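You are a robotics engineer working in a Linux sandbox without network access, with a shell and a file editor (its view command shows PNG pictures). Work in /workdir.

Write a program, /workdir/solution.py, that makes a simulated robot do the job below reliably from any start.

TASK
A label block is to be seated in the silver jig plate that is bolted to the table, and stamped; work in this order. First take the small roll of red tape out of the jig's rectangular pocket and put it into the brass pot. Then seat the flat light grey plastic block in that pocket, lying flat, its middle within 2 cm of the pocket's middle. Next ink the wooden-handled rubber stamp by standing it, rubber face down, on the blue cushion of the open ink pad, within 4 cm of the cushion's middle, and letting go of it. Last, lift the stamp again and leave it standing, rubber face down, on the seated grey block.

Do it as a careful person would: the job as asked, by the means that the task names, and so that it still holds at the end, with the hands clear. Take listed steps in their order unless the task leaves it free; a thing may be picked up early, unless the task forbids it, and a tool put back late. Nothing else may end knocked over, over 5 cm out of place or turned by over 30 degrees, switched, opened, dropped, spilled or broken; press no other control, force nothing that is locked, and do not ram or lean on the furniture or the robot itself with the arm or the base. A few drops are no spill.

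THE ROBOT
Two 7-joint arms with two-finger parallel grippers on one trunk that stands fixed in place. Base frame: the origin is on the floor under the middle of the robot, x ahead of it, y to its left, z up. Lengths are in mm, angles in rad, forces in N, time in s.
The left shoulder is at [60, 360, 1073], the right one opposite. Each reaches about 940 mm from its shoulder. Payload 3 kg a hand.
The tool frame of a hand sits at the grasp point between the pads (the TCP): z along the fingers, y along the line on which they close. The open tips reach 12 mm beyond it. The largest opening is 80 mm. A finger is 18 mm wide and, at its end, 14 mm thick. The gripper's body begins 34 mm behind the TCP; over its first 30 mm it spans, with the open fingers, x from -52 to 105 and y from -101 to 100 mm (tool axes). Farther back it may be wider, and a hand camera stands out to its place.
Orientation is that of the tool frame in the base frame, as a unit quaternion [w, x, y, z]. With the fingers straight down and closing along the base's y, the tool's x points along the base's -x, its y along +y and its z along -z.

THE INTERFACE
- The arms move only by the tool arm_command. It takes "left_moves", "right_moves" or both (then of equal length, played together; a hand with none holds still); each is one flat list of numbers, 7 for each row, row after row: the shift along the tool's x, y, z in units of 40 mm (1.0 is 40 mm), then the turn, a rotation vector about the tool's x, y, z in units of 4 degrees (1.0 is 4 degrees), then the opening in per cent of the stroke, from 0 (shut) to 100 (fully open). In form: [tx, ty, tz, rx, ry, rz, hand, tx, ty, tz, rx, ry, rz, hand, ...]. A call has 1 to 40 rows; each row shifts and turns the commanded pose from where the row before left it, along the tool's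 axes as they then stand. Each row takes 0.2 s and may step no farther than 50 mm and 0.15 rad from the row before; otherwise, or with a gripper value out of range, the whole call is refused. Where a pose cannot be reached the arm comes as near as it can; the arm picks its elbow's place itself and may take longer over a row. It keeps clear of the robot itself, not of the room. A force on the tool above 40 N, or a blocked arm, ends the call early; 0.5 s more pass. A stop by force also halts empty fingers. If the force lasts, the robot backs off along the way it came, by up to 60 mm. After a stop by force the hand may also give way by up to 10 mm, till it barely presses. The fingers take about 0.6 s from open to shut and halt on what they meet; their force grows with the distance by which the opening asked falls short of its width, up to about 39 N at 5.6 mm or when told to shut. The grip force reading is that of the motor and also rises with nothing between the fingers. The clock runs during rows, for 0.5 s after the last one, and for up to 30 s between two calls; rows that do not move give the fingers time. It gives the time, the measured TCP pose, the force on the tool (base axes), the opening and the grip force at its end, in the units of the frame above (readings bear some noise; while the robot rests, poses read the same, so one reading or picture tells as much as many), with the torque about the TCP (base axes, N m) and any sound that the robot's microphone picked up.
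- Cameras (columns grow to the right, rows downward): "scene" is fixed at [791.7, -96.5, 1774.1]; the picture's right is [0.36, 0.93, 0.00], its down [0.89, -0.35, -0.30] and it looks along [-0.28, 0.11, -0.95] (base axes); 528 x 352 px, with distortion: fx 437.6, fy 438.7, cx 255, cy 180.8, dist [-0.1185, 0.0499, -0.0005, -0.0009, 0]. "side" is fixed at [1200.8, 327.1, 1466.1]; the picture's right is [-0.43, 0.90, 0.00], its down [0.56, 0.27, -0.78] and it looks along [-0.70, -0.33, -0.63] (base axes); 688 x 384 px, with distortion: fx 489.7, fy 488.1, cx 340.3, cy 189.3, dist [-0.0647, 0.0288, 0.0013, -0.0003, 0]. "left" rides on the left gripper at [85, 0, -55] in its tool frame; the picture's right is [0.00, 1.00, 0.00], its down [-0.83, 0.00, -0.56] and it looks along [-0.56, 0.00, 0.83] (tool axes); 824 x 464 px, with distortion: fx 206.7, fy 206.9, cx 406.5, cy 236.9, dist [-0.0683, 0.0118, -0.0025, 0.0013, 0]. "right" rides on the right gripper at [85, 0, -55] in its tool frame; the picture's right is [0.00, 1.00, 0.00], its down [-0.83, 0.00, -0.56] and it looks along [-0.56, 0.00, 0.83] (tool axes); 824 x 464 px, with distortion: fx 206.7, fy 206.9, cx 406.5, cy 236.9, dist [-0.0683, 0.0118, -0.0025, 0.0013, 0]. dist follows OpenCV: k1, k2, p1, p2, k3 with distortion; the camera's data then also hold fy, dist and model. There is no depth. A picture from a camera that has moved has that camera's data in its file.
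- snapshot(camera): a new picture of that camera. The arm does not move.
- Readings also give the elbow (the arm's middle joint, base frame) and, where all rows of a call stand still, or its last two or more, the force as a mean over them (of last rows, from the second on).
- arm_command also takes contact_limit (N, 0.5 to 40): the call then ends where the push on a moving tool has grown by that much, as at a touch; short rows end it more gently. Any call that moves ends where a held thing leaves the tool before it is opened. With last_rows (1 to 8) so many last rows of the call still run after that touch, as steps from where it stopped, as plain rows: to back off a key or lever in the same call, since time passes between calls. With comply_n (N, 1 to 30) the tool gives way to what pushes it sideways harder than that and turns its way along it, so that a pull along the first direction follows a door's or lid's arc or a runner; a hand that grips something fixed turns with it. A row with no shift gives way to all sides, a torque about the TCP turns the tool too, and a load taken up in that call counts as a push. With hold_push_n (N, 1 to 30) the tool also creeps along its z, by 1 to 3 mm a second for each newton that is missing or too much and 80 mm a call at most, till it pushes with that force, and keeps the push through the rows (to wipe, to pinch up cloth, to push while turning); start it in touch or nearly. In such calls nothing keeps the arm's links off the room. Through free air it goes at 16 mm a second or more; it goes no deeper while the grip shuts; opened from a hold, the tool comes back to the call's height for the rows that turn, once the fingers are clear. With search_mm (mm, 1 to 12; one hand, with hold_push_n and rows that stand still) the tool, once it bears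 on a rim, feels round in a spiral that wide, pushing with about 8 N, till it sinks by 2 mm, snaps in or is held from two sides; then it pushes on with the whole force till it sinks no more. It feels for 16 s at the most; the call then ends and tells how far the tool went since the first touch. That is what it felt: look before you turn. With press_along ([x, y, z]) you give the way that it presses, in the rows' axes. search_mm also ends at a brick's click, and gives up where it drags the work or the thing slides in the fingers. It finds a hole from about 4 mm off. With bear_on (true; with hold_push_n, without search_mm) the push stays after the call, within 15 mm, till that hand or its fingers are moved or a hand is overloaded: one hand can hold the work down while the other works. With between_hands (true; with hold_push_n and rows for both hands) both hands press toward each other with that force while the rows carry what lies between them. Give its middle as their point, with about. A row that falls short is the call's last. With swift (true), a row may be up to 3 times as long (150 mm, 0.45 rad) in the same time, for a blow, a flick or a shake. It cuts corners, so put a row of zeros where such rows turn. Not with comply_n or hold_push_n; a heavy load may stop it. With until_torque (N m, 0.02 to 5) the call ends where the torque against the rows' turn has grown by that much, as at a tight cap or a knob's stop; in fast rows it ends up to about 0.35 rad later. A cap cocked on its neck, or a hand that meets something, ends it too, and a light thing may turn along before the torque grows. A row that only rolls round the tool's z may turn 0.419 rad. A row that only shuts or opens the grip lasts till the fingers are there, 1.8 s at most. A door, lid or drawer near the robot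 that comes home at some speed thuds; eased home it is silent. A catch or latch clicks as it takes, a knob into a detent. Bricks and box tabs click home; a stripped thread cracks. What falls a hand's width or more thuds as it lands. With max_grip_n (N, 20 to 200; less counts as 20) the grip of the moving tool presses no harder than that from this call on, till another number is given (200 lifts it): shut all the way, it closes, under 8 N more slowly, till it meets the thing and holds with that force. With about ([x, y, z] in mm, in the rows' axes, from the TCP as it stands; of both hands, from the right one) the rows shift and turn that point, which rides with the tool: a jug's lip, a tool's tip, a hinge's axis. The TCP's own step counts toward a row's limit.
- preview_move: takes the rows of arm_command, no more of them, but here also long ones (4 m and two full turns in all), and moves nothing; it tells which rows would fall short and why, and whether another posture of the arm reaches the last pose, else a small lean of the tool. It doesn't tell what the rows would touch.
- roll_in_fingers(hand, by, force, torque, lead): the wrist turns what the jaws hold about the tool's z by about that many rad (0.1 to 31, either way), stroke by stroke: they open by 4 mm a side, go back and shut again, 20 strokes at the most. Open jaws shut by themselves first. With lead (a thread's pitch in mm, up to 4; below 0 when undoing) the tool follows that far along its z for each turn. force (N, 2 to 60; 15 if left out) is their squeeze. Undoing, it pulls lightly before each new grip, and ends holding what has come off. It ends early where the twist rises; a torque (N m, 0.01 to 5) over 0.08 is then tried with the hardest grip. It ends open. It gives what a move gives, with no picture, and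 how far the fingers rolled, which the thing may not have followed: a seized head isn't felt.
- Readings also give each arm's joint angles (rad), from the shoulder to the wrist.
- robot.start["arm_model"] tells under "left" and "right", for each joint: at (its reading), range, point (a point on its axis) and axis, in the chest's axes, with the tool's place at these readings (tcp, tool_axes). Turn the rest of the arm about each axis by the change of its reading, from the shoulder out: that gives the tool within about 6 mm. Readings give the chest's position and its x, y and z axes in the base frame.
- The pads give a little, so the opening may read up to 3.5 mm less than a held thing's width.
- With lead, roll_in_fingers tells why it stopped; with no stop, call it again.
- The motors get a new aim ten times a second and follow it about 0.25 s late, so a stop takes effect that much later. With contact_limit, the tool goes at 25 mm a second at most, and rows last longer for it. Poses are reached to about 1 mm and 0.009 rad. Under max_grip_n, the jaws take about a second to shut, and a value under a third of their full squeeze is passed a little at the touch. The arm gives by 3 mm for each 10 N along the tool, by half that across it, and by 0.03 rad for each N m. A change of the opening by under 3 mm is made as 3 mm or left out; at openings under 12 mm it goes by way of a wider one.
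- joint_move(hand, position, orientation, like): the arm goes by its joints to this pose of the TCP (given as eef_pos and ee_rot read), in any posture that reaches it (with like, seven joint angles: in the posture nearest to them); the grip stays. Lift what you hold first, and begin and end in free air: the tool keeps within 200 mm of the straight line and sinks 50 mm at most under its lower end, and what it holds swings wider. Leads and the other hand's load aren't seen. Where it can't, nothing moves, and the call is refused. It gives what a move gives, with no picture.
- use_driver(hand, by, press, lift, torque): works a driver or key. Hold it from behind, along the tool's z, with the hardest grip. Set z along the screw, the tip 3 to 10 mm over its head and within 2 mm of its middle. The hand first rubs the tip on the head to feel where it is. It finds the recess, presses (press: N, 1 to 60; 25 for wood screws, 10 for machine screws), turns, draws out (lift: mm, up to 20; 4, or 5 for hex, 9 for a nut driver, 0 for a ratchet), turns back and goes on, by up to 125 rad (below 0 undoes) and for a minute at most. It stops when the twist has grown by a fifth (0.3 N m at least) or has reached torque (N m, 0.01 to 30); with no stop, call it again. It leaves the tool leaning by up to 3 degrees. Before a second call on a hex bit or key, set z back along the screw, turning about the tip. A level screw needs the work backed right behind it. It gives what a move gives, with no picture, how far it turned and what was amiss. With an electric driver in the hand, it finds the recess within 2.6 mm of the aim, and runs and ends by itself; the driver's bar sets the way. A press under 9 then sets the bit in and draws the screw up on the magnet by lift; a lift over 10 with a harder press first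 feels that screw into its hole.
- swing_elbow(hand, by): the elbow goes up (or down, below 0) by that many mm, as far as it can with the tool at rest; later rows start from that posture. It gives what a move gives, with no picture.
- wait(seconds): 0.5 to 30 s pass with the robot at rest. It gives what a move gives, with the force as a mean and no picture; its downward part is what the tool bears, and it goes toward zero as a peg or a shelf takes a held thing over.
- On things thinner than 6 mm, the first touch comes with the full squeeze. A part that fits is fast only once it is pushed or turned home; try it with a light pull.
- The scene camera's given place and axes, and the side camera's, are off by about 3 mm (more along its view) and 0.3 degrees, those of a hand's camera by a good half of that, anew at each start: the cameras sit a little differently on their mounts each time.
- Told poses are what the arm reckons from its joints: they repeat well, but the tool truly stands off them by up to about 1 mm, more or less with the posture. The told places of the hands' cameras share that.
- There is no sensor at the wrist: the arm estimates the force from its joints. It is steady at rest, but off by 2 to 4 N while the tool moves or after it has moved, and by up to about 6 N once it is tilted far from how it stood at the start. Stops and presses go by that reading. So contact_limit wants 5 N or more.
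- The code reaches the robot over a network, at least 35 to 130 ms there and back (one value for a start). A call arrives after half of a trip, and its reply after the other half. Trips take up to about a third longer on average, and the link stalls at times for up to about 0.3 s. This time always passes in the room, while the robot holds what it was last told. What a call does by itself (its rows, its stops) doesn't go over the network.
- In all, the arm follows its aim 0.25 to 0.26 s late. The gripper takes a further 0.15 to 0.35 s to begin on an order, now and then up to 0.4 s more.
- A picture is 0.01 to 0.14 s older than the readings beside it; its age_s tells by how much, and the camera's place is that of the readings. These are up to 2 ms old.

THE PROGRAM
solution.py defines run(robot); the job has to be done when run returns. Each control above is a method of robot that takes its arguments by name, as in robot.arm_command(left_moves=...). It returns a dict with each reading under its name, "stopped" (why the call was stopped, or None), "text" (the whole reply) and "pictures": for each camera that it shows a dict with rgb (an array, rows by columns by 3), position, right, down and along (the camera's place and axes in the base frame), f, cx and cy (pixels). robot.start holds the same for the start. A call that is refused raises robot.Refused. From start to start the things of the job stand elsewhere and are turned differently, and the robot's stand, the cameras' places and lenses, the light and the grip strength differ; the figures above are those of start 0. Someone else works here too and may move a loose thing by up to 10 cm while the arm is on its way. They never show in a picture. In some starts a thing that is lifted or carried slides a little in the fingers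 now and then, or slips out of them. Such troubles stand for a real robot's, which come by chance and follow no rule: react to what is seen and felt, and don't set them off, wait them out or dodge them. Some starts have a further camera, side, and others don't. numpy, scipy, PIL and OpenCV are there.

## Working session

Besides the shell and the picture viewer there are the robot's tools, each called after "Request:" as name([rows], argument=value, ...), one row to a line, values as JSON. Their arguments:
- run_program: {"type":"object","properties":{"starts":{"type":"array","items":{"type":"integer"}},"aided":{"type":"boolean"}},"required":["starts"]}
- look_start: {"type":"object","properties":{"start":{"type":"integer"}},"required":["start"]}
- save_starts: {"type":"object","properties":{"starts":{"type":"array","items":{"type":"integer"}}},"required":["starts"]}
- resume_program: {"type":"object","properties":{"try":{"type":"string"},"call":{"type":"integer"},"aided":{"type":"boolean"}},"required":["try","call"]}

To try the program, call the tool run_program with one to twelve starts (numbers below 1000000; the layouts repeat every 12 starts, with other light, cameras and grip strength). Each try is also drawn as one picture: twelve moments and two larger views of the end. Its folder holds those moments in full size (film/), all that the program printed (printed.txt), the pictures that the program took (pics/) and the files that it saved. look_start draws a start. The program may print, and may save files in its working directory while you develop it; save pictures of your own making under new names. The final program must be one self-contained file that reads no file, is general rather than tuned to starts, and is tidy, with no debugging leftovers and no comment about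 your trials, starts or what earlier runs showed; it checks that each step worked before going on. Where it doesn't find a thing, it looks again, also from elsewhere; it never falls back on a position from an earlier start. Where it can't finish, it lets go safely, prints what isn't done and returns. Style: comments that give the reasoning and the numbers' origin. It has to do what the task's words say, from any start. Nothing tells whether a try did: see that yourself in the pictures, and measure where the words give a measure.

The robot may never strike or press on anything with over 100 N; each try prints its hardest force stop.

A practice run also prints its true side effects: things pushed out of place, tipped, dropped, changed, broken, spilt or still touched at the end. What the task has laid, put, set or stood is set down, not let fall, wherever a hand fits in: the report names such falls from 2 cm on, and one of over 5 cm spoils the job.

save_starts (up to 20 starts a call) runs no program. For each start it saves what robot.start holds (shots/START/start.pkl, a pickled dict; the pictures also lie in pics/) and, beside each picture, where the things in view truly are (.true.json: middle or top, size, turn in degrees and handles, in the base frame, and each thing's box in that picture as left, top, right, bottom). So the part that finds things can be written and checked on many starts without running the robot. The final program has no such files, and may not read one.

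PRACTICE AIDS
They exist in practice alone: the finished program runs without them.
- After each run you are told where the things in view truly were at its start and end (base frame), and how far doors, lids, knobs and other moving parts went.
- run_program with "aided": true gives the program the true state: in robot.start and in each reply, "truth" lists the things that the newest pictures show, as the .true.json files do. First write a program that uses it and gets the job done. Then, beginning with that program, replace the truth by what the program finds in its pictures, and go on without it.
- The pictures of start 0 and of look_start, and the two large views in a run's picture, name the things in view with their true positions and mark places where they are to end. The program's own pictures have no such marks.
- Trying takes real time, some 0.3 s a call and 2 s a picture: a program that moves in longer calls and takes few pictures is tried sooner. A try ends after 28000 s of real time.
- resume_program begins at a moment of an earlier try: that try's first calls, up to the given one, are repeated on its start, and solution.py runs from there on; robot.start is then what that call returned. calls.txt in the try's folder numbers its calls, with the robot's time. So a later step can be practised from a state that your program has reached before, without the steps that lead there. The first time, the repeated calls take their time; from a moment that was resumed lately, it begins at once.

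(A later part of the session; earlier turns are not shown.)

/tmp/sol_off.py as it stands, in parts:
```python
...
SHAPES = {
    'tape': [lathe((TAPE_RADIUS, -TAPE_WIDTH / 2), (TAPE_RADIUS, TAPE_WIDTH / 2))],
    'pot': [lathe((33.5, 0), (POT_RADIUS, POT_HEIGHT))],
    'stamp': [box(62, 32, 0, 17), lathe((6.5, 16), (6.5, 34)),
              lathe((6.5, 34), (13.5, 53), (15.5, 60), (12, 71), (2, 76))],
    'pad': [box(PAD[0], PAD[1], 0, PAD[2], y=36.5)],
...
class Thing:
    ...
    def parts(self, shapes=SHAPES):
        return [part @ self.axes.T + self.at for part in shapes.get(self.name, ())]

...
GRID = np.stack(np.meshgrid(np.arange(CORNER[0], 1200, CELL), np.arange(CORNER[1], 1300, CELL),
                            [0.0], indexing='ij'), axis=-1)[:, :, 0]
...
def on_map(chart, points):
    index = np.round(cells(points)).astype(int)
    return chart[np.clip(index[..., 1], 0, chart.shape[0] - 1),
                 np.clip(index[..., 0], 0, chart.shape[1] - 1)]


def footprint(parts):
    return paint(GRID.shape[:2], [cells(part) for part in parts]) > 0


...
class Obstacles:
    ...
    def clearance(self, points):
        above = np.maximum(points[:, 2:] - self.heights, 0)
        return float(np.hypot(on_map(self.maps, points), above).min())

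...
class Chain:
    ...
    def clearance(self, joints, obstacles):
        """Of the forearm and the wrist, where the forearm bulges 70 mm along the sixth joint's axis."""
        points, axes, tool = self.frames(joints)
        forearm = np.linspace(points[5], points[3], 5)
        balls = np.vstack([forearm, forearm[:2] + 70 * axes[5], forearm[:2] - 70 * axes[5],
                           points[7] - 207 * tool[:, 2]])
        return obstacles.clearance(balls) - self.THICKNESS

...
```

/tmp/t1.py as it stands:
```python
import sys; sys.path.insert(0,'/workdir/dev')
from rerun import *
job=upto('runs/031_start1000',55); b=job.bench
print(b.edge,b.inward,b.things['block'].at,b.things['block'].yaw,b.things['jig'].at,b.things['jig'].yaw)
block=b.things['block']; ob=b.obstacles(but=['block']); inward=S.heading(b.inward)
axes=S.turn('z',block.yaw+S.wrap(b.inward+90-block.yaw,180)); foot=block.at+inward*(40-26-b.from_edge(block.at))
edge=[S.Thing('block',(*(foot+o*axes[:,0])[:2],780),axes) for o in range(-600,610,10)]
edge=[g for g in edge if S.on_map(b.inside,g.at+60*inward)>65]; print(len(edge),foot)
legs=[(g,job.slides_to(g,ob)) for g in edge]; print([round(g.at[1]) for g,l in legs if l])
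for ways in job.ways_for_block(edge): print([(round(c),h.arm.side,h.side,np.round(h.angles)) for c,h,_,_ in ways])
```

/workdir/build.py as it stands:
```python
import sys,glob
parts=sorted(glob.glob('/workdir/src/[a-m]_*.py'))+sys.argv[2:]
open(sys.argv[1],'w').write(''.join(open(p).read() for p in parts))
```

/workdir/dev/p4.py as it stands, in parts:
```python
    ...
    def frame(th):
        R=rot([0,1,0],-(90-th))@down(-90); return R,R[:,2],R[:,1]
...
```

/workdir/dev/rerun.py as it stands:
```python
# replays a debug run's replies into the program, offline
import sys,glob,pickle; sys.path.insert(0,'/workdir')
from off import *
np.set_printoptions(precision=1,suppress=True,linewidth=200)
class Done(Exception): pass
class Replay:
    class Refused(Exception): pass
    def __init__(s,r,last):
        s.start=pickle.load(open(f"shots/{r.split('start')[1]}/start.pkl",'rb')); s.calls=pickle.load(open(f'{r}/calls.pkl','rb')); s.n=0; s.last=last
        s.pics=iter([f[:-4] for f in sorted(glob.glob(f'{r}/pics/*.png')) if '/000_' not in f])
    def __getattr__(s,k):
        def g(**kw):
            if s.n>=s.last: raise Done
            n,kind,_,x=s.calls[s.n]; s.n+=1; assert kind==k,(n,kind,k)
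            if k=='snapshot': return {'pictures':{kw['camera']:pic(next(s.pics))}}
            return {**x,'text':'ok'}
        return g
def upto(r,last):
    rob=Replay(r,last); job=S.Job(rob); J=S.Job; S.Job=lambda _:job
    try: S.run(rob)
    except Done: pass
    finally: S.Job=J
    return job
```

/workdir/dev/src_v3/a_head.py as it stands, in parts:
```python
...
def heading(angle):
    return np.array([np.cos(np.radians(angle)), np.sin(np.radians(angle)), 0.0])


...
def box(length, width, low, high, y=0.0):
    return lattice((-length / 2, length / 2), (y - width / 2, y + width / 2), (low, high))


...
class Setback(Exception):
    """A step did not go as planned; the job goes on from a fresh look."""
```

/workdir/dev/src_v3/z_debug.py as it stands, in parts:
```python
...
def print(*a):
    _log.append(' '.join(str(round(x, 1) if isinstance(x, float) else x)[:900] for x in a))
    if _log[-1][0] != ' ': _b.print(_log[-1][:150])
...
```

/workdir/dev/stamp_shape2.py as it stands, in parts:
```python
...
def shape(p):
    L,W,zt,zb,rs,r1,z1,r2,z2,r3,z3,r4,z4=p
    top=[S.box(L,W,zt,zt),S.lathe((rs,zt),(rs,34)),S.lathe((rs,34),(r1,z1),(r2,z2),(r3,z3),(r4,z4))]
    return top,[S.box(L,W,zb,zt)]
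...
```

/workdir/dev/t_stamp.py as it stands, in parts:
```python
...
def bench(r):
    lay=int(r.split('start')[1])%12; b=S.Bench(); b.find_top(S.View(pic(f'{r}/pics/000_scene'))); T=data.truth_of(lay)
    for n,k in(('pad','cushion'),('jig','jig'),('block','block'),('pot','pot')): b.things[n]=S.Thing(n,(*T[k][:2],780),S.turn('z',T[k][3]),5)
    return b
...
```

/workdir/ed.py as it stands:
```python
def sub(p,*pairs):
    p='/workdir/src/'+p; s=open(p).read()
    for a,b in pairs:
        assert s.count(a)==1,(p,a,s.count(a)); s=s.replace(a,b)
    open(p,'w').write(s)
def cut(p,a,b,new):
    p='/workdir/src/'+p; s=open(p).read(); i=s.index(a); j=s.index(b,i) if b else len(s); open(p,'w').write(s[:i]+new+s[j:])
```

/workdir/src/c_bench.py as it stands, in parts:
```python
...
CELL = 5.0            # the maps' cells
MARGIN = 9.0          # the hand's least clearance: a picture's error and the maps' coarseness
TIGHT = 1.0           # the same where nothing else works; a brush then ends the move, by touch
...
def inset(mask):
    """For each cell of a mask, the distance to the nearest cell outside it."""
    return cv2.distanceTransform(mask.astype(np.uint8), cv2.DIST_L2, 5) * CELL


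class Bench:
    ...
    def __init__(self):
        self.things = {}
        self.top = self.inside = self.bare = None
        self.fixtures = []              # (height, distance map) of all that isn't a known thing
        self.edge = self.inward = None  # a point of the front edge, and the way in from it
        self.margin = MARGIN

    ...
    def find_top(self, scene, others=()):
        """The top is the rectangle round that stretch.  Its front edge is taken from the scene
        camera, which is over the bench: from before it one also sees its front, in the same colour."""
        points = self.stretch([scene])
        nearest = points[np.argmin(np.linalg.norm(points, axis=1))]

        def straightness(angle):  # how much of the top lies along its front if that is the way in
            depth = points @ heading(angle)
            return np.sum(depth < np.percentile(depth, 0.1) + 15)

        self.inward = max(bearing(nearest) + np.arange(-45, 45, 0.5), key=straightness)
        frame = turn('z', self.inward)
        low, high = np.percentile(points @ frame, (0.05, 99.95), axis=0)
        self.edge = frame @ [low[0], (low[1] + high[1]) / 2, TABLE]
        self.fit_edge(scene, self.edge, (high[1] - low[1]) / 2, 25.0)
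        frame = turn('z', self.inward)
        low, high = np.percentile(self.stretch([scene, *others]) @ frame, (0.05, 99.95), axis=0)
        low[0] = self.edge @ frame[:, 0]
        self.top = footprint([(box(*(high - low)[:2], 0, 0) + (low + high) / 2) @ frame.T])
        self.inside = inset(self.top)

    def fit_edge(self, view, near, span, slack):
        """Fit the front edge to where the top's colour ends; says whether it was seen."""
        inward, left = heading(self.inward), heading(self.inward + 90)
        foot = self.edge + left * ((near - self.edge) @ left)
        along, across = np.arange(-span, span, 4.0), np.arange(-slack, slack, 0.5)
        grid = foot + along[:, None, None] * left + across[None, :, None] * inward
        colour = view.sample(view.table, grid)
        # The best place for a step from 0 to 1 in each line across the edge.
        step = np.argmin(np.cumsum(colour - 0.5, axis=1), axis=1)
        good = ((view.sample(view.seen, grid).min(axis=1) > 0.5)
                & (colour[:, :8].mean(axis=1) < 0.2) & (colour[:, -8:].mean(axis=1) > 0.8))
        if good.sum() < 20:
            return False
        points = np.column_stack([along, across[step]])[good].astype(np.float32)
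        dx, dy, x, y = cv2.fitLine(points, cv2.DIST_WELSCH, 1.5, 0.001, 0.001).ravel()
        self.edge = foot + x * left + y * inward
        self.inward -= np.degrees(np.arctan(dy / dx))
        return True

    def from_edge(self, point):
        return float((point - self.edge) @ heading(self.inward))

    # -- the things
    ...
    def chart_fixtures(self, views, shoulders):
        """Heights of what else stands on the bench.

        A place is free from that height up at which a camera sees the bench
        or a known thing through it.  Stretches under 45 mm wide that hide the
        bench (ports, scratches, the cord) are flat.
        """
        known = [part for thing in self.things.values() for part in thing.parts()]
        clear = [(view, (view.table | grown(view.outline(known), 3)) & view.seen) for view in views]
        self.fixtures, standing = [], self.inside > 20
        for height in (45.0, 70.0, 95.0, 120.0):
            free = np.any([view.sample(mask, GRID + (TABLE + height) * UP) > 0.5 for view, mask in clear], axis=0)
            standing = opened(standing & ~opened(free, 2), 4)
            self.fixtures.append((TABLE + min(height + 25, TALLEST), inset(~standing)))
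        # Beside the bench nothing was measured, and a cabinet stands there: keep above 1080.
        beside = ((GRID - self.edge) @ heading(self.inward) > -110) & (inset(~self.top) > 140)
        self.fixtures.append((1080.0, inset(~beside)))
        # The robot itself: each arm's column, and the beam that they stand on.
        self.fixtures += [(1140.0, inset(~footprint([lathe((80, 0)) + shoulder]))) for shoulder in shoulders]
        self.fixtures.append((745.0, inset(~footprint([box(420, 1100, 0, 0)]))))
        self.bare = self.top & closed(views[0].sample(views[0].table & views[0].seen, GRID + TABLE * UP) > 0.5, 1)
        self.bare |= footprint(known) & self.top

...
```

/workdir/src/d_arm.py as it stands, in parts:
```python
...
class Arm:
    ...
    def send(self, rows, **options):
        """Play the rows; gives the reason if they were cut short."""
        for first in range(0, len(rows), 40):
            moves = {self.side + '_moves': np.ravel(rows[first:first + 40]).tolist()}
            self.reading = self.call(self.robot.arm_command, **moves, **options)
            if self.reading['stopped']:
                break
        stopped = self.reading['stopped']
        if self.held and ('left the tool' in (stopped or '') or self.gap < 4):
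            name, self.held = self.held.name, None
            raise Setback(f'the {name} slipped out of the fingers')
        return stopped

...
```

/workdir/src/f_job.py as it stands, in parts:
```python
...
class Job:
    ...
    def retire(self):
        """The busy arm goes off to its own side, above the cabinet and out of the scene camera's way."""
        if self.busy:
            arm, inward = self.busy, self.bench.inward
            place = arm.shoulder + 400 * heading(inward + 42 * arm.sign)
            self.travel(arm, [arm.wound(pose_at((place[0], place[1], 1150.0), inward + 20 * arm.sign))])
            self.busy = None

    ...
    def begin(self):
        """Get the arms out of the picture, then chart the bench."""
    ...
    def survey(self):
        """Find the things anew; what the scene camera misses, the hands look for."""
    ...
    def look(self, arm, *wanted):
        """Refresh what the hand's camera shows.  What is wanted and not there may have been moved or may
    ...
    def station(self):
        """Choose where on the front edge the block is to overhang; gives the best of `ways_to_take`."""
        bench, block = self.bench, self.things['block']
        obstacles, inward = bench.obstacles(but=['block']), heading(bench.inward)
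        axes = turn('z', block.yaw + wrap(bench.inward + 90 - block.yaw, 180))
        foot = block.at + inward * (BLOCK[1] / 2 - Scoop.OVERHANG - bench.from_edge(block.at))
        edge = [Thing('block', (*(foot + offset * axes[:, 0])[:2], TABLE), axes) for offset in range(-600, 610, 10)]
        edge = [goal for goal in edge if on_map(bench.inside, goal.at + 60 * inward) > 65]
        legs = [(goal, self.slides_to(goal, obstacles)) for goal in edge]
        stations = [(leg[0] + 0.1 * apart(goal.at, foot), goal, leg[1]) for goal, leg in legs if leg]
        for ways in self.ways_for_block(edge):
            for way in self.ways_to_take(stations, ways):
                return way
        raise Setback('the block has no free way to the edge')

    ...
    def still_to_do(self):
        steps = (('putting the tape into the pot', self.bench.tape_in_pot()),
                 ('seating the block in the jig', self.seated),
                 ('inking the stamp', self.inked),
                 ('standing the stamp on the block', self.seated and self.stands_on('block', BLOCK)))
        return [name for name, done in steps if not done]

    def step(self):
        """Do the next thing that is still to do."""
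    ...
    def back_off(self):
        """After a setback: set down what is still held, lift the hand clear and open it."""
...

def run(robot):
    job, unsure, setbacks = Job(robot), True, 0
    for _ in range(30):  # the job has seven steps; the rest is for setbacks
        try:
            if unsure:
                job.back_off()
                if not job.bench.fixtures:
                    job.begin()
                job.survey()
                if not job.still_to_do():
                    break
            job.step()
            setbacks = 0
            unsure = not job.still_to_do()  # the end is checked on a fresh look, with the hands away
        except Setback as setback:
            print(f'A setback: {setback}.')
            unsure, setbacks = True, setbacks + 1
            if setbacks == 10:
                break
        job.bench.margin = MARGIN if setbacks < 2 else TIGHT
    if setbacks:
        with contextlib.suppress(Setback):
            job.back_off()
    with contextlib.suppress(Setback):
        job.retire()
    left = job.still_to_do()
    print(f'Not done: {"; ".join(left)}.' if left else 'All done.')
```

```bash
cd /workdir && cat >> /tmp/t1.py <<'E'
face=S.SHAPES['block'][0]*(1,1,0)
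for dx in range(0,60,7):
    P=face@block.axes.T+(block.at-dx*inward)*(1,1,0); D=S.on_map(ob.maps,P); print(dx,ob.clearance(P),D.min(axis=0).round())
print({n:t.at for n,t in b.things.items()})
im=np.zeros((*S.GRID.shape[:2],3),np.uint8); im[b.top]=60
for (h,m),col in zip(b.fixtures[:4],[(255,0,0),(0,255,0),(0,255,255),(0,0,255)]): im[m==0]=col
im[S.footprint([p for t in b.things.values() for p in t.parts()])]+=90
cv2.imwrite('/tmp/a.png',cv2.resize(im[200:340,170:400],None,fx=4,fy=4,interpolation=0)[::-1,::-1])
E
python3 /tmp/t1.py | tail -n 10
```

```text
0 68.92249298095703 [215. 215. 215. 215. 419. 571. 534. 415. 170.  90.  69.  97. 160. 185. 175.]
7 69.92249298095703 [219. 219. 219. 219. 418. 567. 530. 410. 170.  90.  70.  98. 165. 190. 180.]
14 70.90699005126953 [223. 223. 223. 223. 417. 563. 526. 405. 170.  90.  71.  99. 170. 195. 185.]
21 75.9224853515625 [231. 231. 231. 231. 415. 555. 516. 395. 170.  90.  76. 101. 180. 205. 195.]
28 78.93798828125 [235. 235. 235. 235. 414. 551. 512. 390. 170.  90.  79. 102. 185. 210. 200.]
35 84.96898651123047 [243. 243. 243. 243. 412. 543. 504. 380. 170.  90.  85. 104. 195. 220. 210.]
42 87.98448181152344 [247. 247. 247. 247. 411. 539. 499. 375. 171.  90.  88. 106. 200. 225. 215.]
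49 90.0 [251. 251. 251. 251. 410. 535. 494. 370. 172.  90.  91. 109. 205. 230. 220.]
56 90.0 [259. 259. 259. 259. 408. 527. 486. 360. 174.  90.  98. 115. 215. 240. 230.]
{'pad': array([719.8, 306.8, 780. ]), 'jig': array([ 709.7, -199.3,  780. ]), 'block': array([666.9,  34.3, 780. ]), 'pot': array([744.1, 198.5, 780. ]), 'tape': array([744.1, 198.5, 815. ]), 'stamp': array([896. ,  -8.4, 780. ])}
```

View /tmp/a.png

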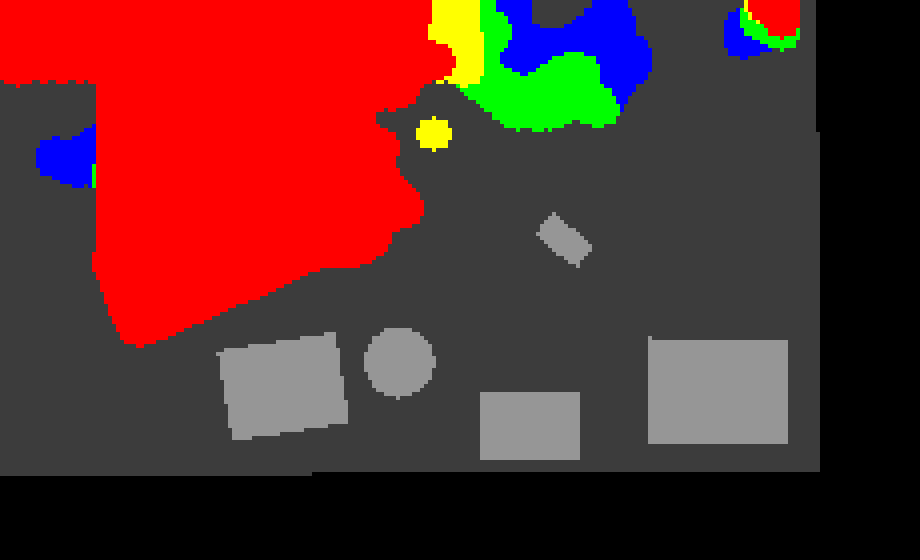

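```bash
cd /workdir && python3 - <<'E'
from ed import sub, cut
sub('c_bench.py',
('''        self.top = self.inside = self.bare = None
''','''        self.extent = np.ones(GRID.shape[:2], bool)  # the top, and 50 mm more before its front edge
        self.top = self.inside = self.bare = None
'''),
('''        low[0] = self.edge @ frame[:, 0]
        self.top = footprint([(box(*(high - low)[:2], 0, 0) + (low + high) / 2) @ frame.T])
        self.inside = inset(self.top)
''','''        low[0] = self.edge @ frame[:, 0] - 50
        self.extent = footprint([(box(*(high - low)[:2], 0, 0) + (low + high) / 2) @ frame.T])
        self.trim_top()

    def trim_top(self):
        """Cut the map at the front edge as last seen: the scene camera alone may put it 10 mm off."""
        self.top = self.extent & (self.from_edge(GRID) > -CELL / 2)
        self.inside = inset(self.top)
'''),
('''        self.inward -= np.degrees(np.arctan(dy / dx))
''','''        self.inward -= np.degrees(np.arctan(dy / dx))
        self.trim_top()
'''),
('''    def from_edge(self, point):
        return float((point - self.edge) @ heading(self.inward))
''','''    def from_edge(self, points):
        return (points - self.edge) @ heading(self.inward)
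'''),
('''((GRID - self.edge) @ heading(self.inward) > -110)''','''(self.from_edge(GRID) > -110)'''))
sub('a_head.py',('''    """A step did not go as planned; the job goes on from a fresh look."""
''','''    """A step did not go as planned; the job goes on from a fresh look."""


class Slip(Setback):
    """What was held has left the fingers."""
'''))
sub('d_arm.py',("raise Setback(f'the {name} slipped","raise Slip(f'the {name} slipped"))
sub('f_job.py',('''        edge = [goal for goal in edge if on_map(bench.inside, goal.at + 60 * inward) > 65]
''','''        edge = [goal for goal in edge if on_map(bench.inside, goal.at + 100 * inward) > 65]  # not over either end
'''))
cut('f_job.py','def run(robot):','    left = job.still_to_do()','''def run(robot):
    job, unsure, stuck = Job(robot), True, 0
    for _ in range(60):  # the job has about seven steps; the rest is for setbacks
        try:
            if unsure:
                job.back_off()
                if not job.bench.fixtures:
                    job.begin()
                job.survey()
                if not job.still_to_do():
                    break
            job.step()
            stuck = 0
            unsure = not job.still_to_do()  # the end is checked on a fresh look, with the hands away
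        except Setback as setback:
            print(f'A setback: {setback}.')
            unsure, stuck = True, 0 if isinstance(setback, Slip) else stuck + 1
            if stuck == 10:
                break
        job.bench.margin = MARGIN if stuck < 2 else TIGHT
    if job.still_to_do():
        with contextlib.suppress(Setback):
            job.back_off()
    with contextlib.suppress(Setback):
        job.retire()
''')
E
tail -n 12 src/f_job.py; python3 /tmp/t1.py 2>&1 | head -5 | cut -c1-200; (python3 t_plan.py 0 1 2 3 4 5 > /tmp/pa.txt 2>&1 & python3 t_plan.py 6 7 8 9 10 11 > /tmp/pb.txt 2>&1; wait); cut -c1-200 /tmp/pa.txt /tmp/pb.txt
```

```text
            print(f'A setback: {setback}.')
            unsure, stuck = True, 0 if isinstance(setback, Slip) else stuck + 1
            if stuck == 10:
                break
        job.bench.margin = MARGIN if stuck < 2 else TIGHT
    if job.still_to_do():
        with contextlib.suppress(Setback):
            job.back_off()
    with contextlib.suppress(Setback):
        job.retire()
    left = job.still_to_do()
    print(f'Not done: {"; ".join(left)}.' if left else 'All done.')
[598.4  -8.6 780. ] -0.0017897945605920285 [666.9  34.3 780. ] 89.91807827923314 [ 709.7 -199.3  780. ] 89.74415203213083
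90 [612.4  34.3 780. ]
[-46, -36, -26, -16, -6, 4, 14, 24, 34, 44, 54, 64, 74, 84, 94, 104, 114, 124, 134, 144, 154, 164, 174, 184, 194, 204, 214, 224, 234, 244, 254, 264, 274, 284]
[(19, 'right', 1, array([-90.,   0., -36.])), (27, 'right', 1, array([-90.,   0., -28.])), (0, 'right', -1, array([90.,  0., 45.])), (9, 'right', -1, array([90.,  0., 36.])), (17, 'right', -1, array([
[(19, 'right', 1, array([-90.,   0., -36.])), (27, 'right', 1, array([-90.,   0., -28.])), (0, 'right', -1, array([90.,  0., 45.])), (9, 'right', -1, array([90.,  0., 36.])), (17, 'right', -1, array([
0:0 All done. tL tL sL sL  press 2 hops 3 rows 540 link 36 fix 38 cpu 12 trouble 0 
1:0 All done. tR tL sL sL  press 2 hops 2 rows 562 link 32 fix 29 cpu 13 trouble 0 
2:0 All done. tR tR sL sL  press 2 hops 4 rows 482 link 66 fix 29 cpu 12 trouble 0 
3:0 All done. tL tR sR sR  press 2 hops 2 rows 597 link 44 fix 38 cpu 12 trouble 0 
4:0 All done. tR tL sL sL  press 2 hops 3 rows 575 link 19 fix 35 cpu 10 trouble 0 
5:0 All done. tR tR sR sR  press 2 hops 0 rows 436 link 34 fix 22 cpu 10 trouble 0 
6:0 All done. tL tL sL sL  press 2 hops 2 rows 460 link 42 fix 10 cpu 9 trouble 0 
7:0 All done. tR tL sR sR  press 2 hops 3 rows 529 link 38 fix 42 cpu 11 trouble 0 
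8:0 All done. tR tR sL sL  press 2 hops 3 rows 475 link 54 fix 32 cpu 10 trouble 0 
9:0 All done. tR tL sL sL  press 2 hops 2 rows 588 link 27 fix 55 cpu 12 trouble 0 
10:0 All done. tR tR sL sL  press 2 hops 4 rows 504 link 30 fix 25 cpu 14 trouble 0 
11:0 All done. tR tL sR sR  press 2 hops 2 rows 530 link 30 fix 40 cpu 10 trouble 0 
```

```bash
cd /workdir && python3 build.py solution.py src/z_debug.py
```

```text
(no output)
```

Request:
run_program(starts=[1000,2001,2002,2003,2004,2005,2006,2007,2008,2009,2010,2011], aided=true)

```text
start 1000: the program ran to its end; ended at 274 s after 147 calls; force stops 0; side effects: none; picture: runs/033_start1000/film.png
truly, at the start (base frame, mm): insulating tape middle [702.0, -226.0, 799.0], turned 136.0 degrees; brass oil pot middle [745.0, 197.0, 820.0], turned 11.0 degrees; plastic test coupon middle [668.0, 33.0, 786.0], turned -90.0 degrees; pocket of the coupon jig top [710.0, -200.0, 790.0], turned -90.0 degrees; rubber stamp middle [887.0, -9.0, 819.0], turned 52.0 degrees; ink pad top [712.0, 307.0, 794.0], turned 9.0 degrees; ink pad middle [706.0, 343.0, 788.0], turned 9.0 degrees; green start button middle [640.0, -585.0, 873.0], slid to -0.0 (shut 0.0, open 5.0)
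truly, at the end (base frame, mm): insulating tape middle [743.0, 200.0, 815.0], turned -105.0 degrees; brass oil pot middle [744.0, 197.0, 820.0], turned 11.0 degrees; plastic test coupon middle [712.0, -199.0, 796.0], turned -90.0 degrees; pocket of the coupon jig top [710.0, -200.0, 790.0], turned -90.0 degrees; rubber stamp middle [709.0, -199.0, 841.0], turned 70.0 degrees; ink pad top [712.0, 307.0, 794.0], turned 9.0 degrees; red stop button middle [640.0, -650.0, 873.0], slid to -0.0 (shut 0.0, open 5.0); green start button middle [640.0, -585.0, 873.0], slid to -0.0 (shut 0.0, open 5.0); vacuum valve lever middle [645.0, -778.0, 889.0], turned to 0.0 degrees (shut 0.0, open 90.0)
truly, parts that move: green start button slides from 0 (shut) to 5 (open) mm: -0 at the start, -0 to -0 on the way, -0 at the end; red stop button slides from 0 (shut) to 5 (open) mm: -0 at the start, -0 to -0 on the way, -0 at the end; vacuum valve lever turns from 0 (shut) to 90 (open) degrees: 0 at the start, 0 to 0 on the way, 0 at the end; speed dial turns from 0 (shut) to 270 (open) degrees: 90 at the start, 90 to 90 on the way, 90 at the end
All done.
END t 274.1 calls 147 cpu 37

start 2001: the program ran to its end; ended at 276 s after 144 calls; force stops 0; side effects: none; picture: runs/033_start2001/film.png
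truly, at the start (base frame, mm): insulating tape middle [670.0, -281.0, 799.0], turned -109.0 degrees; brass oil pot middle [715.0, 131.0, 820.0], turned -9.0 degrees; plastic test coupon middle [597.0, 117.0, 786.0], turned -90.0 degrees; pocket of the coupon jig top [660.0, -250.0, 790.0], turned -90.0 degrees; rubber stamp middle [742.0, -82.0, 819.0], turned 130.0 degrees; ink pad top [662.0, 274.0, 794.0], turned -57.0 degrees; ink pad middle [692.0, 294.0, 788.0], turned -57.0 degrees
truly, at the end (base frame, mm): insulating tape middle [717.0, 133.0, 815.0], turned 30.0 degrees; brass oil pot middle [715.0, 131.0, 820.0], turned -9.0 degrees; plastic test coupon middle [662.0, -248.0, 796.0], turned -90.0 degrees; pocket of the coupon jig top [660.0, -250.0, 790.0], turned -90.0 degrees; rubber stamp middle [660.0, -251.0, 841.0], turned 87.0 degrees; ink pad top [662.0, 274.0, 794.0], turned -57.0 degrees; green start button middle [590.0, -635.0, 873.0], slid to -0.0 (shut 0.0, open 5.0); red stop button middle [590.0, -700.0, 873.0], slid to -0.0 (shut 0.0, open 5.0); vacuum valve lever middle [595.0, -828.0, 889.0], turned to 0.0 degrees (shut 0.0, open 90.0)
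truly, parts that move: green start button slides from 0 (shut) to 5 (open) mm: -0 at the start, -0 to -0 on the way, -0 at the end; red stop button slides from 0 (shut) to 5 (open) mm: -0 at the start, -0 to -0 on the way, -0 at the end; vacuum valve lever turns from 0 (shut) to 90 (open) degrees: 0 at the start, 0 to 0 on the way, 0 at the end; speed dial turns from 0 (shut) to 270 (open) degrees: 90 at the start, 90 to 90 on the way, 90 at the end; spindle shaft turns from 0 (shut) to 360 (open) degrees: 0 at the start, 0 to 0 on the way, 0 at the end
All done.
END t 275.9 calls 144 cpu 35

start 2002: the program ran to its end; ended at 292 s after 166 calls; force stops 0; side effects: none; picture: runs/033_start2002/film.png
truly, at the start (base frame, mm): insulating tape middle [660.0, -231.0, 799.0], turned -90.0 degrees; brass oil pot middle [634.0, 80.0, 820.0], turned -131.0 degrees; plastic test coupon middle [612.0, -76.0, 786.0], turned -90.0 degrees; pocket of the coupon jig top [660.0, -250.0, 790.0], turned -90.0 degrees; rubber stamp middle [871.0, 18.0, 819.0], turned -155.0 degrees; ink pad top [661.0, 350.0, 794.0], turned -159.0 degrees; ink pad middle [674.0, 316.0, 788.0], turned -159.0 degrees; green start button middle [590.0, -635.0, 873.0], slid to -0.0 (shut 0.0, open 5.0)
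truly, at the end (base frame, mm): insulating tape middle [637.0, 80.0, 815.0], turned -90.0 degrees; brass oil pot middle [635.0, 80.0, 820.0], turned -130.0 degrees; plastic test coupon middle [662.0, -249.0, 796.0], turned -90.0 degrees; pocket of the coupon jig top [660.0, -250.0, 790.0], turned -90.0 degrees; rubber stamp middle [661.0, -247.0, 841.0], turned 85.0 degrees; ink pad top [661.0, 350.0, 794.0], turned -159.0 degrees; green start button middle [590.0, -635.0, 873.0], slid to -0.0 (shut 0.0, open 5.0); red stop button middle [590.0, -700.0, 873.0], slid to -0.0 (shut 0.0, open 5.0); vacuum valve lever middle [595.0, -828.0, 889.0], turned to 0.0 degrees (shut 0.0, open 90.0)
truly, parts that move: green start button slides from 0 (shut) to 5 (open) mm: -0 at the start, -0 to -0 on the way, -0 at the end; red stop button slides from 0 (shut) to 5 (open) mm: -0 at the start, -0 to -0 on the way, -0 at the end; vacuum valve lever turns from 0 (shut) to 90 (open) degrees: 0 at the start, 0 to 0 on the way, 0 at the end; speed dial turns from 0 (shut) to 270 (open) degrees: 90 at the start, 90 to 90 on the way, 90 at the end; spindle shaft turns from 0 (shut) to 360 (open) degrees: 0 at the start, 0 to 0 on the way, 0 at the end
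All done.
END t 292.1 calls 166 cpu 46

start 2003: the program ran to its end; ended at 38 s after 22 calls; force stops 0; side effects: none; picture: runs/033_start2003/film.png
truly, at the start (base frame, mm): insulating tape middle [717.0, -239.0, 799.0], turned -150.0 degrees; brass oil pot middle [729.0, 170.0, 820.0], turned -166.0 degrees; plastic test coupon middle [647.0, -63.0, 786.0], turned -90.0 degrees; pocket of the coupon jig top [710.0, -250.0, 790.0], turned -90.0 degrees; rubber stamp middle [873.0, -9.0, 819.0], turned -127.0 degrees; ink pad top [648.0, 276.0, 794.0], turned 0.0 degrees; ink pad middle [648.0, 312.0, 788.0], turned 0.0 degrees; spindle tool middle [949.0, 323.0, 849.0], turned 43.0 degrees
truly, at the end (base frame, mm): insulating tape middle [717.0, -239.0, 799.0], turned -150.0 degrees; brass oil pot middle [729.0, 170.0, 820.0], turned -166.0 degrees; plastic test coupon middle [647.0, -63.0, 786.0], turned -90.0 degrees; pocket of the coupon jig top [710.0, -250.0, 790.0], turned -90.0 degrees; rubber stamp middle [873.0, -9.0, 819.0], turned -127.0 degrees; ink pad top [648.0, 276.0, 794.0], turned 0.0 degrees; green start button middle [640.0, -635.0, 873.0], slid to -0.0 (shut 0.0, open 5.0); red stop button middle [640.0, -700.0, 873.0], slid to -0.0 (shut 0.0, open 5.0); vacuum valve lever middle [645.0, -828.0, 889.0], turned to 0.0 degrees (shut 0.0, open 90.0)
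truly, parts that move: green start button slides from 0 (shut) to 5 (open) mm: -0 at the start, -0 to -0 on the way, -0 at the end; red stop button slides from 0 (shut) to 5 (open) mm: -0 at the start, -0 to -0 on the way, -0 at the end; vacuum valve lever turns from 0 (shut) to 90 (open) degrees: 0 at the start, 0 to 0 on the way, 0 at the end
A setback: the pad and the jig and the block and the pot and the tape and the stamp cannot be found.
A setback: the pad and the jig and the block and the pot and the tape and the stamp cannot be found.
A setback: the pad and the jig and the block and the pot and the tape and the stamp cannot be found.
A setback: the pad and the jig and the block and the pot and the tape and the stamp cannot be found.
A setback: the pad and the jig and the block and the pot and the tape and the stamp cannot be found.
A setback: the pad and the jig and the block and the pot and the tape and the stamp cannot be found.
A setback: the pad and the jig and the block and the pot and the tape and the stamp cannot be found.
A setback: the pad and the jig and the block and the pot and the tape and the stamp cannot be found.
A setback: the pad and the jig and the block and the pot and the tape and the stamp cannot be found.
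A setback: the pad and the jig and the block and the pot and the tape and the stamp cannot be found.
Not done: putting the tape into the pot; seating the block in the jig; inking the stamp; standing the stamp on the block.
END t 13.0 calls 22 cpu 27

start 2004: the program ran to its end; ended at 259 s after 141 calls; force stops 0; side effects: none; picture: runs/033_start2004/film.png
truly, at the start (base frame, mm): insulating tape middle [656.0, -194.0, 799.0], turned 28.0 degrees; brass oil pot middle [682.0, 135.0, 820.0], turned 138.0 degrees; plastic test coupon middle [630.0, -14.0, 786.0], turned -90.0 degrees; pocket of the coupon jig top [660.0, -200.0, 790.0], turned -90.0 degrees; rubber stamp middle [802.0, 83.0, 819.0], turned -7.0 degrees; ink pad top [635.0, 288.0, 794.0], turned 38.0 degrees; ink pad middle [612.0, 317.0, 788.0], turned 38.0 degrees
truly, at the end (base frame, mm): insulating tape middle [683.0, 136.0, 815.0], turned -75.0 degrees; brass oil pot middle [683.0, 136.0, 820.0], turned 138.0 degrees; plastic test coupon middle [662.0, -202.0, 796.0], turned -90.0 degrees; pocket of the coupon jig top [660.0, -200.0, 790.0], turned -90.0 degrees; rubber stamp middle [661.0, -199.0, 841.0], turned 86.0 degrees; ink pad top [635.0, 288.0, 794.0], turned 38.0 degrees; red stop button middle [590.0, -650.0, 873.0], slid to -0.0 (shut 0.0, open 5.0); green start button middle [590.0, -585.0, 873.0], slid to -0.0 (shut 0.0, open 5.0); vacuum valve lever middle [595.0, -778.0, 889.0], turned to 0.0 degrees (shut 0.0, open 90.0)
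truly, parts that move: red stop button slides from 0 (shut) to 5 (open) mm: -0 at the start, -0 to -0 on the way, -0 at the end; green start button slides from 0 (shut) to 5 (open) mm: -0 at the start, -0 to -0 on the way, -0 at the end; vacuum valve lever turns from 0 (shut) to 90 (open) degrees: 0 at the start, 0 to 0 on the way, 0 at the end; speed dial turns from 0 (shut) to 270 (open) degrees: 90 at the start, 90 to 90 on the way, 90 at the end
All done.
END t 258.4 calls 141 cpu 34

start 2005: the program ran to its end; ended at 270 s after 146 calls; force stops 0; side effects: none; picture: runs/033_start2005/film.png
truly, at the start (base frame, mm): insulating tape middle [664.0, -252.0, 799.0], turned -23.0 degrees; brass oil pot middle [814.0, 12.0, 820.0], turned -179.0 degrees; plastic test coupon middle [586.0, 109.0, 786.0], turned -90.0 degrees; pocket of the coupon jig top [660.0, -250.0, 790.0], turned -90.0 degrees; rubber stamp middle [737.0, 157.0, 819.0], turned -64.0 degrees; ink pad top [620.0, 313.0, 794.0], turned -172.0 degrees; ink pad middle [625.0, 277.0, 788.0], turned -172.0 degrees
truly, at the end (base frame, mm): insulating tape middle [809.0, 14.0, 815.0], turned 152.0 degrees; brass oil pot middle [811.0, 13.0, 820.0], turned -175.0 degrees; plastic test coupon middle [662.0, -250.0, 796.0], turned -90.0 degrees; pocket of the coupon jig top [660.0, -250.0, 790.0], turned -90.0 degrees; rubber stamp middle [659.0, -251.0, 841.0], turned -95.0 degrees; ink pad top [620.0, 313.0, 794.0], turned -172.0 degrees; green start button middle [590.0, -635.0, 873.0], slid to -0.0 (shut 0.0, open 5.0); red stop button middle [590.0, -700.0, 873.0], slid to -0.0 (shut 0.0, open 5.0); vacuum valve lever middle [595.0, -828.0, 889.0], turned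 to 0.0 degrees (shut 0.0, open 90.0)
truly, parts that move: green start button slides from 0 (shut) to 5 (open) mm: -0 at the start, -0 to -0 on the way, -0 at the end; red stop button slides from 0 (shut) to 5 (open) mm: -0 at the start, -0 to -0 on the way, -0 at the end; vacuum valve lever turns from 0 (shut) to 90 (open) degrees: 0 at the start, 0 to 0 on the way, 0 at the end; speed dial turns from 0 (shut) to 270 (open) degrees: 90 at the start, 90 to 90 on the way, 90 at the end; spindle shaft turns from 0 (shut) to 360 (open) degrees: 0 at the start, 0 to 0 on the way, 0 at the end
All done.
END t 270.0 calls 146 cpu 37

start 2006: the program ran to its end; ended at 249 s after 144 calls; force stops 0; side effects: none; picture: runs/033_start2006/film.png
truly, at the start (base frame, mm): insulating tape middle [667.0, -285.0, 799.0], turned 95.0 degrees; brass oil pot middle [808.0, -105.0, 820.0], turned -163.0 degrees; plastic test coupon middle [619.0, 90.0, 786.0], turned -90.0 degrees; pocket of the coupon jig top [660.0, -300.0, 790.0], turned -90.0 degrees; rubber stamp middle [754.0, 98.0, 819.0], turned -101.0 degrees; ink pad top [687.0, 263.0, 794.0], turned 67.0 degrees; ink pad middle [653.0, 277.0, 788.0], turned 67.0 degrees
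truly, at the end (base frame, mm): insulating tape middle [808.0, -101.0, 815.0], turned -150.0 degrees; brass oil pot middle [807.0, -104.0, 820.0], turned -163.0 degrees; plastic test coupon middle [662.0, -301.0, 796.0], turned -90.0 degrees; pocket of the coupon jig top [660.0, -300.0, 790.0], turned -90.0 degrees; rubber stamp middle [659.0, -298.0, 841.0], turned -93.0 degrees; ink pad top [687.0, 263.0, 794.0], turned 67.0 degrees; green start button middle [590.0, -685.0, 873.0], slid to -0.0 (shut 0.0, open 5.0); red stop button middle [590.0, -750.0, 873.0], slid to -0.0 (shut 0.0, open 5.0); vacuum valve lever middle [595.0, -878.0, 889.0], turned to 0.0 degrees (shut 0.0, open 90.0)
truly, parts that move: green start button slides from 0 (shut) to 5 (open) mm: -0 at the start, -0 to -0 on the way, -0 at the end; red stop button slides from 0 (shut) to 5 (open) mm: -0 at the start, -0 to -0 on the way, -0 at the end; vacuum valve lever turns from 0 (shut) to 90 (open) degrees: 0 at the start, 0 to 0 on the way, 0 at the end; speed dial turns from 0 (shut) to 270 (open) degrees: 90 at the start, 90 to 90 on the way, 90 at the end
All done.
END t 249.2 calls 144 cpu 36

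start 2007: the program ran to its end; ended at 308 s after 172 calls; force stops 0; side effects: none; picture: runs/033_start2007/film.png
truly, at the start (base frame, mm): insulating tape middle [609.0, -232.0, 799.0], turned -128.0 degrees; brass oil pot middle [665.0, 80.0, 820.0], turned -81.0 degrees; plastic test coupon middle [575.0, -56.0, 786.0], turned -90.0 degrees; pocket of the coupon jig top [610.0, -250.0, 790.0], turned -90.0 degrees; rubber stamp middle [773.0, 39.0, 819.0], turned -109.0 degrees; ink pad top [517.0, 211.0, 794.0], turned -87.0 degrees; spindle tool middle [849.0, 323.0, 849.0], turned 43.0 degrees; ink pad middle [553.0, 213.0, 788.0], turned -87.0 degrees; spindle shaft middle [828.0, 550.0, 854.0], turned to 0.0 degrees (shut 0.0, open 360.0)
truly, at the end (base frame, mm): insulating tape middle [667.0, 79.0, 814.0], turned -151.0 degrees; brass oil pot middle [665.0, 79.0, 820.0], turned -80.0 degrees; plastic test coupon middle [609.0, -251.0, 796.0], turned -90.0 degrees; pocket of the coupon jig top [610.0, -250.0, 790.0], turned -90.0 degrees; rubber stamp middle [610.0, -251.0, 841.0], turned -92.0 degrees; ink pad top [517.0, 211.0, 794.0], turned -87.0 degrees; green start button middle [540.0, -635.0, 873.0], slid to -0.0 (shut 0.0, open 5.0); red stop button middle [540.0, -700.0, 873.0], slid to -0.0 (shut 0.0, open 5.0); vacuum valve lever middle [545.0, -828.0, 889.0], turned to 0.0 degrees (shut 0.0, open 90.0); speed dial middle [670.0, -670.0, 874.0], turned to 90.0 degrees (shut 0.0, open 270.0)
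truly, parts that move: spindle shaft turns from 0 (shut) to 360 (open) degrees: 0 at the start, 0 to 0 on the way, 0 at the end; green start button slides from 0 (shut) to 5 (open) mm: -0 at the start, -0 to -0 on the way, -0 at the end; red stop button slides from 0 (shut) to 5 (open) mm: -0 at the start, -0 to -0 on the way, -0 at the end; vacuum valve lever turns from 0 (shut) to 90 (open) degrees: 0 at the start, 0 to 0 on the way, 0 at the end; speed dial turns from 0 (shut) to 270 (open) degrees: 90 at the start, 90 to 90 on the way, 90 at the end
All done.
END t 307.9 calls 172 cpu 46

start 2008: the program ran to its end; ended at 286 s after 163 calls; force stops 0; side effects: none; picture: runs/033_start2008/film.png
truly, at the start (base frame, mm): insulating tape middle [702.0, -226.0, 799.0], turned 136.0 degrees; brass oil pot middle [745.0, 197.0, 820.0], turned 11.0 degrees; plastic test coupon middle [668.0, 33.0, 786.0], turned -90.0 degrees; pocket of the coupon jig top [710.0, -200.0, 790.0], turned -90.0 degrees; rubber stamp middle [887.0, -9.0, 819.0], turned 52.0 degrees; ink pad top [712.0, 307.0, 794.0], turned 9.0 degrees; ink pad middle [706.0, 343.0, 788.0], turned 9.0 degrees; spindle tool middle [949.0, 373.0, 849.0], turned 43.0 degrees; green start button middle [640.0, -585.0, 873.0], slid to -0.0 (shut 0.0, open 5.0)
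truly, at the end (base frame, mm): insulating tape middle [746.0, 196.0, 815.0], turned -106.0 degrees; brass oil pot middle [746.0, 197.0, 820.0], turned 10.0 degrees; plastic test coupon middle [712.0, -201.0, 796.0], turned -90.0 degrees; pocket of the coupon jig top [710.0, -200.0, 790.0], turned -90.0 degrees; rubber stamp middle [715.0, -199.0, 841.0], turned 81.0 degrees; ink pad top [712.0, 307.0, 794.0], turned 9.0 degrees; red stop button middle [640.0, -650.0, 873.0], slid to -0.0 (shut 0.0, open 5.0); green start button middle [640.0, -585.0, 873.0], slid to -0.0 (shut 0.0, open 5.0); vacuum valve lever middle [645.0, -778.0, 889.0], turned to 0.0 degrees (shut 0.0, open 90.0)
truly, parts that move: green start button slides from 0 (shut) to 5 (open) mm: -0 at the start, -0 to -0 on the way, -0 at the end; red stop button slides from 0 (shut) to 5 (open) mm: -0 at the start, -0 to -0 on the way, -0 at the end; vacuum valve lever turns from 0 (shut) to 90 (open) degrees: 0 at the start, 0 to 0 on the way, 0 at the end; speed dial turns from 0 (shut) to 270 (open) degrees: 90 at the start, 90 to 90 on the way, 90 at the end; spindle shaft turns from 0 (shut) to 360 (open) degrees: 0 at the start, 0 to 0 on the way, 0 at the end
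All done.
END t 285.7 calls 163 cpu 43

start 2009: the program ran to its end; ended at 228 s after 134 calls; force stops 0; side effects: none; picture: runs/033_start2009/film.png
truly, at the start (base frame, mm): insulating tape middle [256.0, -609.0, 799.0], turned 52.0 degrees; brass oil pot middle [531.0, -472.0, 820.0], turned -46.0 degrees; plastic test coupon middle [353.0, -408.0, 786.0], turned -135.0 degrees; pocket of the coupon jig top [255.0, -608.0, 790.0], turned -135.0 degrees; rubber stamp middle [612.0, -522.0, 819.0], turned -61.0 degrees; ink pad top [560.0, -189.0, 794.0], turned -159.0 degrees; green start button middle [-67.0, -831.0, 873.0], slid to -0.0 (shut 0.0, open 5.0); speed dial middle [0.0, -948.0, 874.0], turned to 90.0 degrees (shut 0.0, open 270.0); red stop button middle [-113.0, -877.0, 873.0], slid to -0.0 (shut 0.0, open 5.0); vacuum pump switch middle [-99.0, -1047.0, 877.0], turned to 0.0 degrees (shut 0.0, open 90.0); vacuum valve lever middle [-200.0, -971.0, 889.0], turned to 0.0 degrees (shut 0.0, open 90.0); spindle plug middle [68.0, -823.0, 700.0], turned 135.0 degrees
truly, at the end (base frame, mm): insulating tape middle [534.0, -472.0, 815.0], turned -180.0 degrees; brass oil pot middle [531.0, -472.0, 820.0], turned -46.0 degrees; plastic test coupon middle [253.0, -607.0, 796.0], turned 45.0 degrees; pocket of the coupon jig top [255.0, -608.0, 790.0], turned -135.0 degrees; rubber stamp middle [255.0, -609.0, 841.0], turned 43.0 degrees; ink pad top [560.0, -189.0, 794.0], turned -159.0 degrees; green start button middle [-67.0, -831.0, 873.0], slid to -0.0 (shut 0.0, open 5.0); speed dial middle [0.0, -948.0, 874.0], turned to 90.0 degrees (shut 0.0, open 270.0); red stop button middle [-113.0, -877.0, 873.0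], slid to -0.0 (shut 0.0, open 5.0); vacuum pump switch middle [-99.0, -1047.0, 877.0], turned to 0.0 degrees (shut 0.0, open 90.0); vacuum valve lever middle [-200.0, -971.0, 889.0], turned to 0.0 degrees (shut 0.0, open 90.0)
truly, parts that move: green start button slides from 0 (shut) to 5 (open) mm: -0 at the start, -0 to -0 on the way, -0 at the end; speed dial turns from 0 (shut) to 270 (open) degrees: 90 at the start, 90 to 90 on the way, 90 at the end; red stop button slides from 0 (shut) to 5 (open) mm: -0 at the start, -0 to -0 on the way, -0 at the end; vacuum pump switch turns from 0 (shut) to 90 (open) degrees: 0 at the start, 0 to 0 on the way, 0 at the end; vacuum valve lever turns from 0 (shut) to 90 (open) degrees: 0 at the start, 0 to 0 on the way, 0 at the end; spindle shaft turns from 0 (shut) to 360 (open) degrees: 0 at the start, 0 to 0 on the way, 0 at the end
All done.
END t 227.7 calls 134 cpu 35

start 2010: the program ran to its end; ended at 259 s after 152 calls; force stops 0; side effects: none; picture: runs/033_start2010/film.png
truly, at the start (base frame, mm): insulating tape middle [611.0, -208.0, 799.0], turned 176.0 degrees; brass oil pot middle [626.0, 147.0, 820.0], turned -98.0 degrees; plastic test coupon middle [567.0, -52.0, 786.0], turned -90.0 degrees; pocket of the coupon jig top [610.0, -200.0, 790.0], turned -90.0 degrees; rubber stamp middle [829.0, 102.0, 819.0], turned 112.0 degrees; ink pad top [671.0, 446.0, 794.0], turned 30.0 degrees; green start button middle [540.0, -585.0, 873.0], slid to -0.0 (shut 0.0, open 5.0); speed dial middle [670.0, -620.0, 874.0], turned to 90.0 degrees (shut 0.0, open 270.0); spindle tool middle [849.0, 373.0, 849.0], turned 43.0 degrees; red stop button middle [540.0, -650.0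, 873.0], slid to -0.0 (shut 0.0, open 5.0); spindle plug middle [630.0, -484.0, 700.0], turned 180.0 degrees
truly, at the end (base frame, mm): insulating tape middle [626.0, 148.0, 815.0], turned 149.0 degrees; brass oil pot middle [626.0, 148.0, 820.0], turned -98.0 degrees; plastic test coupon middle [612.0, -200.0, 796.0], turned -90.0 degrees; pocket of the coupon jig top [610.0, -200.0, 790.0], turned -90.0 degrees; rubber stamp middle [612.0, -200.0, 841.0], turned 92.0 degrees; ink pad top [671.0, 446.0, 794.0], turned 30.0 degrees; red stop button middle [540.0, -650.0, 873.0], slid to -0.0 (shut 0.0, open 5.0); green start button middle [540.0, -585.0, 873.0], slid to -0.0 (shut 0.0, open 5.0); vacuum valve lever middle [545.0, -778.0, 889.0], turned to 0.0 degrees (shut 0.0, open 90.0); speed dial middle [670.0, -620.0, 874.0], turned to 90.0 degrees (shut 0.0, open 270.0); vacuum pump switch middle [670.0, -760.0, 877.0], turned to 0.0 degrees (shut 0.0, open 90.0)
truly, parts that move: green start button slides from 0 (shut) to 5 (open) mm: -0 at the start, -0 to -0 on the way, -0 at the end; speed dial turns from 0 (shut) to 270 (open) degrees: 90 at the start, 90 to 90 on the way, 90 at the end; red stop button slides from 0 (shut) to 5 (open) mm: -0 at the start, -0 to -0 on the way, -0 at the end; vacuum valve lever turns from 0 (shut) to 90 (open) degrees: 0 at the start, 0 to 0 on the way, 0 at the end; vacuum pump switch turns from 0 (shut) to 90 (open) degrees: 0 at the start, 0 to 0 on the way, 0 at the end; spindle shaft turns from 0 (shut) to 360 (open) degrees: 0 at the start, 0 to 0 on the way, 0 at the end
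All done.
END t 258.5 calls 152 cpu 41

start 2011: the program ran to its end; ended at 268 s after 146 calls; force stops 0; side effects: none; picture: runs/033_start2011/film.png
truly, at the start (base frame, mm): insulating tape middle [708.0, -319.0, 799.0], turned 152.0 degrees; brass oil pot middle [778.0, 60.0, 820.0], turned 51.0 degrees; plastic test coupon middle [639.0, -114.0, 786.0], turned -90.0 degrees; pocket of the coupon jig top [710.0, -300.0, 790.0], turned -90.0 degrees; rubber stamp middle [737.0, -61.0, 819.0], turned -109.0 degrees; ink pad top [709.0, 192.0, 794.0], turned -20.0 degrees; ink pad middle [721.0, 226.0, 788.0], turned -20.0 degrees; green start button middle [640.0, -685.0, 873.0], slid to -0.0 (shut 0.0, open 5.0)
truly, at the end (base frame, mm): insulating tape middle [778.0, 57.0, 814.0], turned -120.0 degrees; brass oil pot middle [778.0, 60.0, 820.0], turned 51.0 degrees; plastic test coupon middle [712.0, -300.0, 796.0], turned -90.0 degrees; pocket of the coupon jig top [710.0, -300.0, 790.0], turned -90.0 degrees; rubber stamp middle [710.0, -299.0, 841.0], turned 89.0 degrees; ink pad top [709.0, 192.0, 794.0], turned -20.0 degrees; green start button middle [640.0, -685.0, 873.0], slid to -0.0 (shut 0.0, open 5.0); red stop button middle [640.0, -750.0, 873.0], slid to -0.0 (shut 0.0, open 5.0)
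truly, parts that move: green start button slides from 0 (shut) to 5 (open) mm: -0 at the start, -0 to -0 on the way, -0 at the end; red stop button slides from 0 (shut) to 5 (open) mm: -0 at the start, -0 to -0 on the way, -0 at the end; speed dial turns from 0 (shut) to 270 (open) degrees: 90 at the start, 90 to 90 on the way, 90 at the end; spindle shaft turns from 0 (shut) to 360 (open) degrees: 0 at the start, 0 to 0 on the way, 0 at the end
All done.
END t 268.3 calls 146 cpu 35
```

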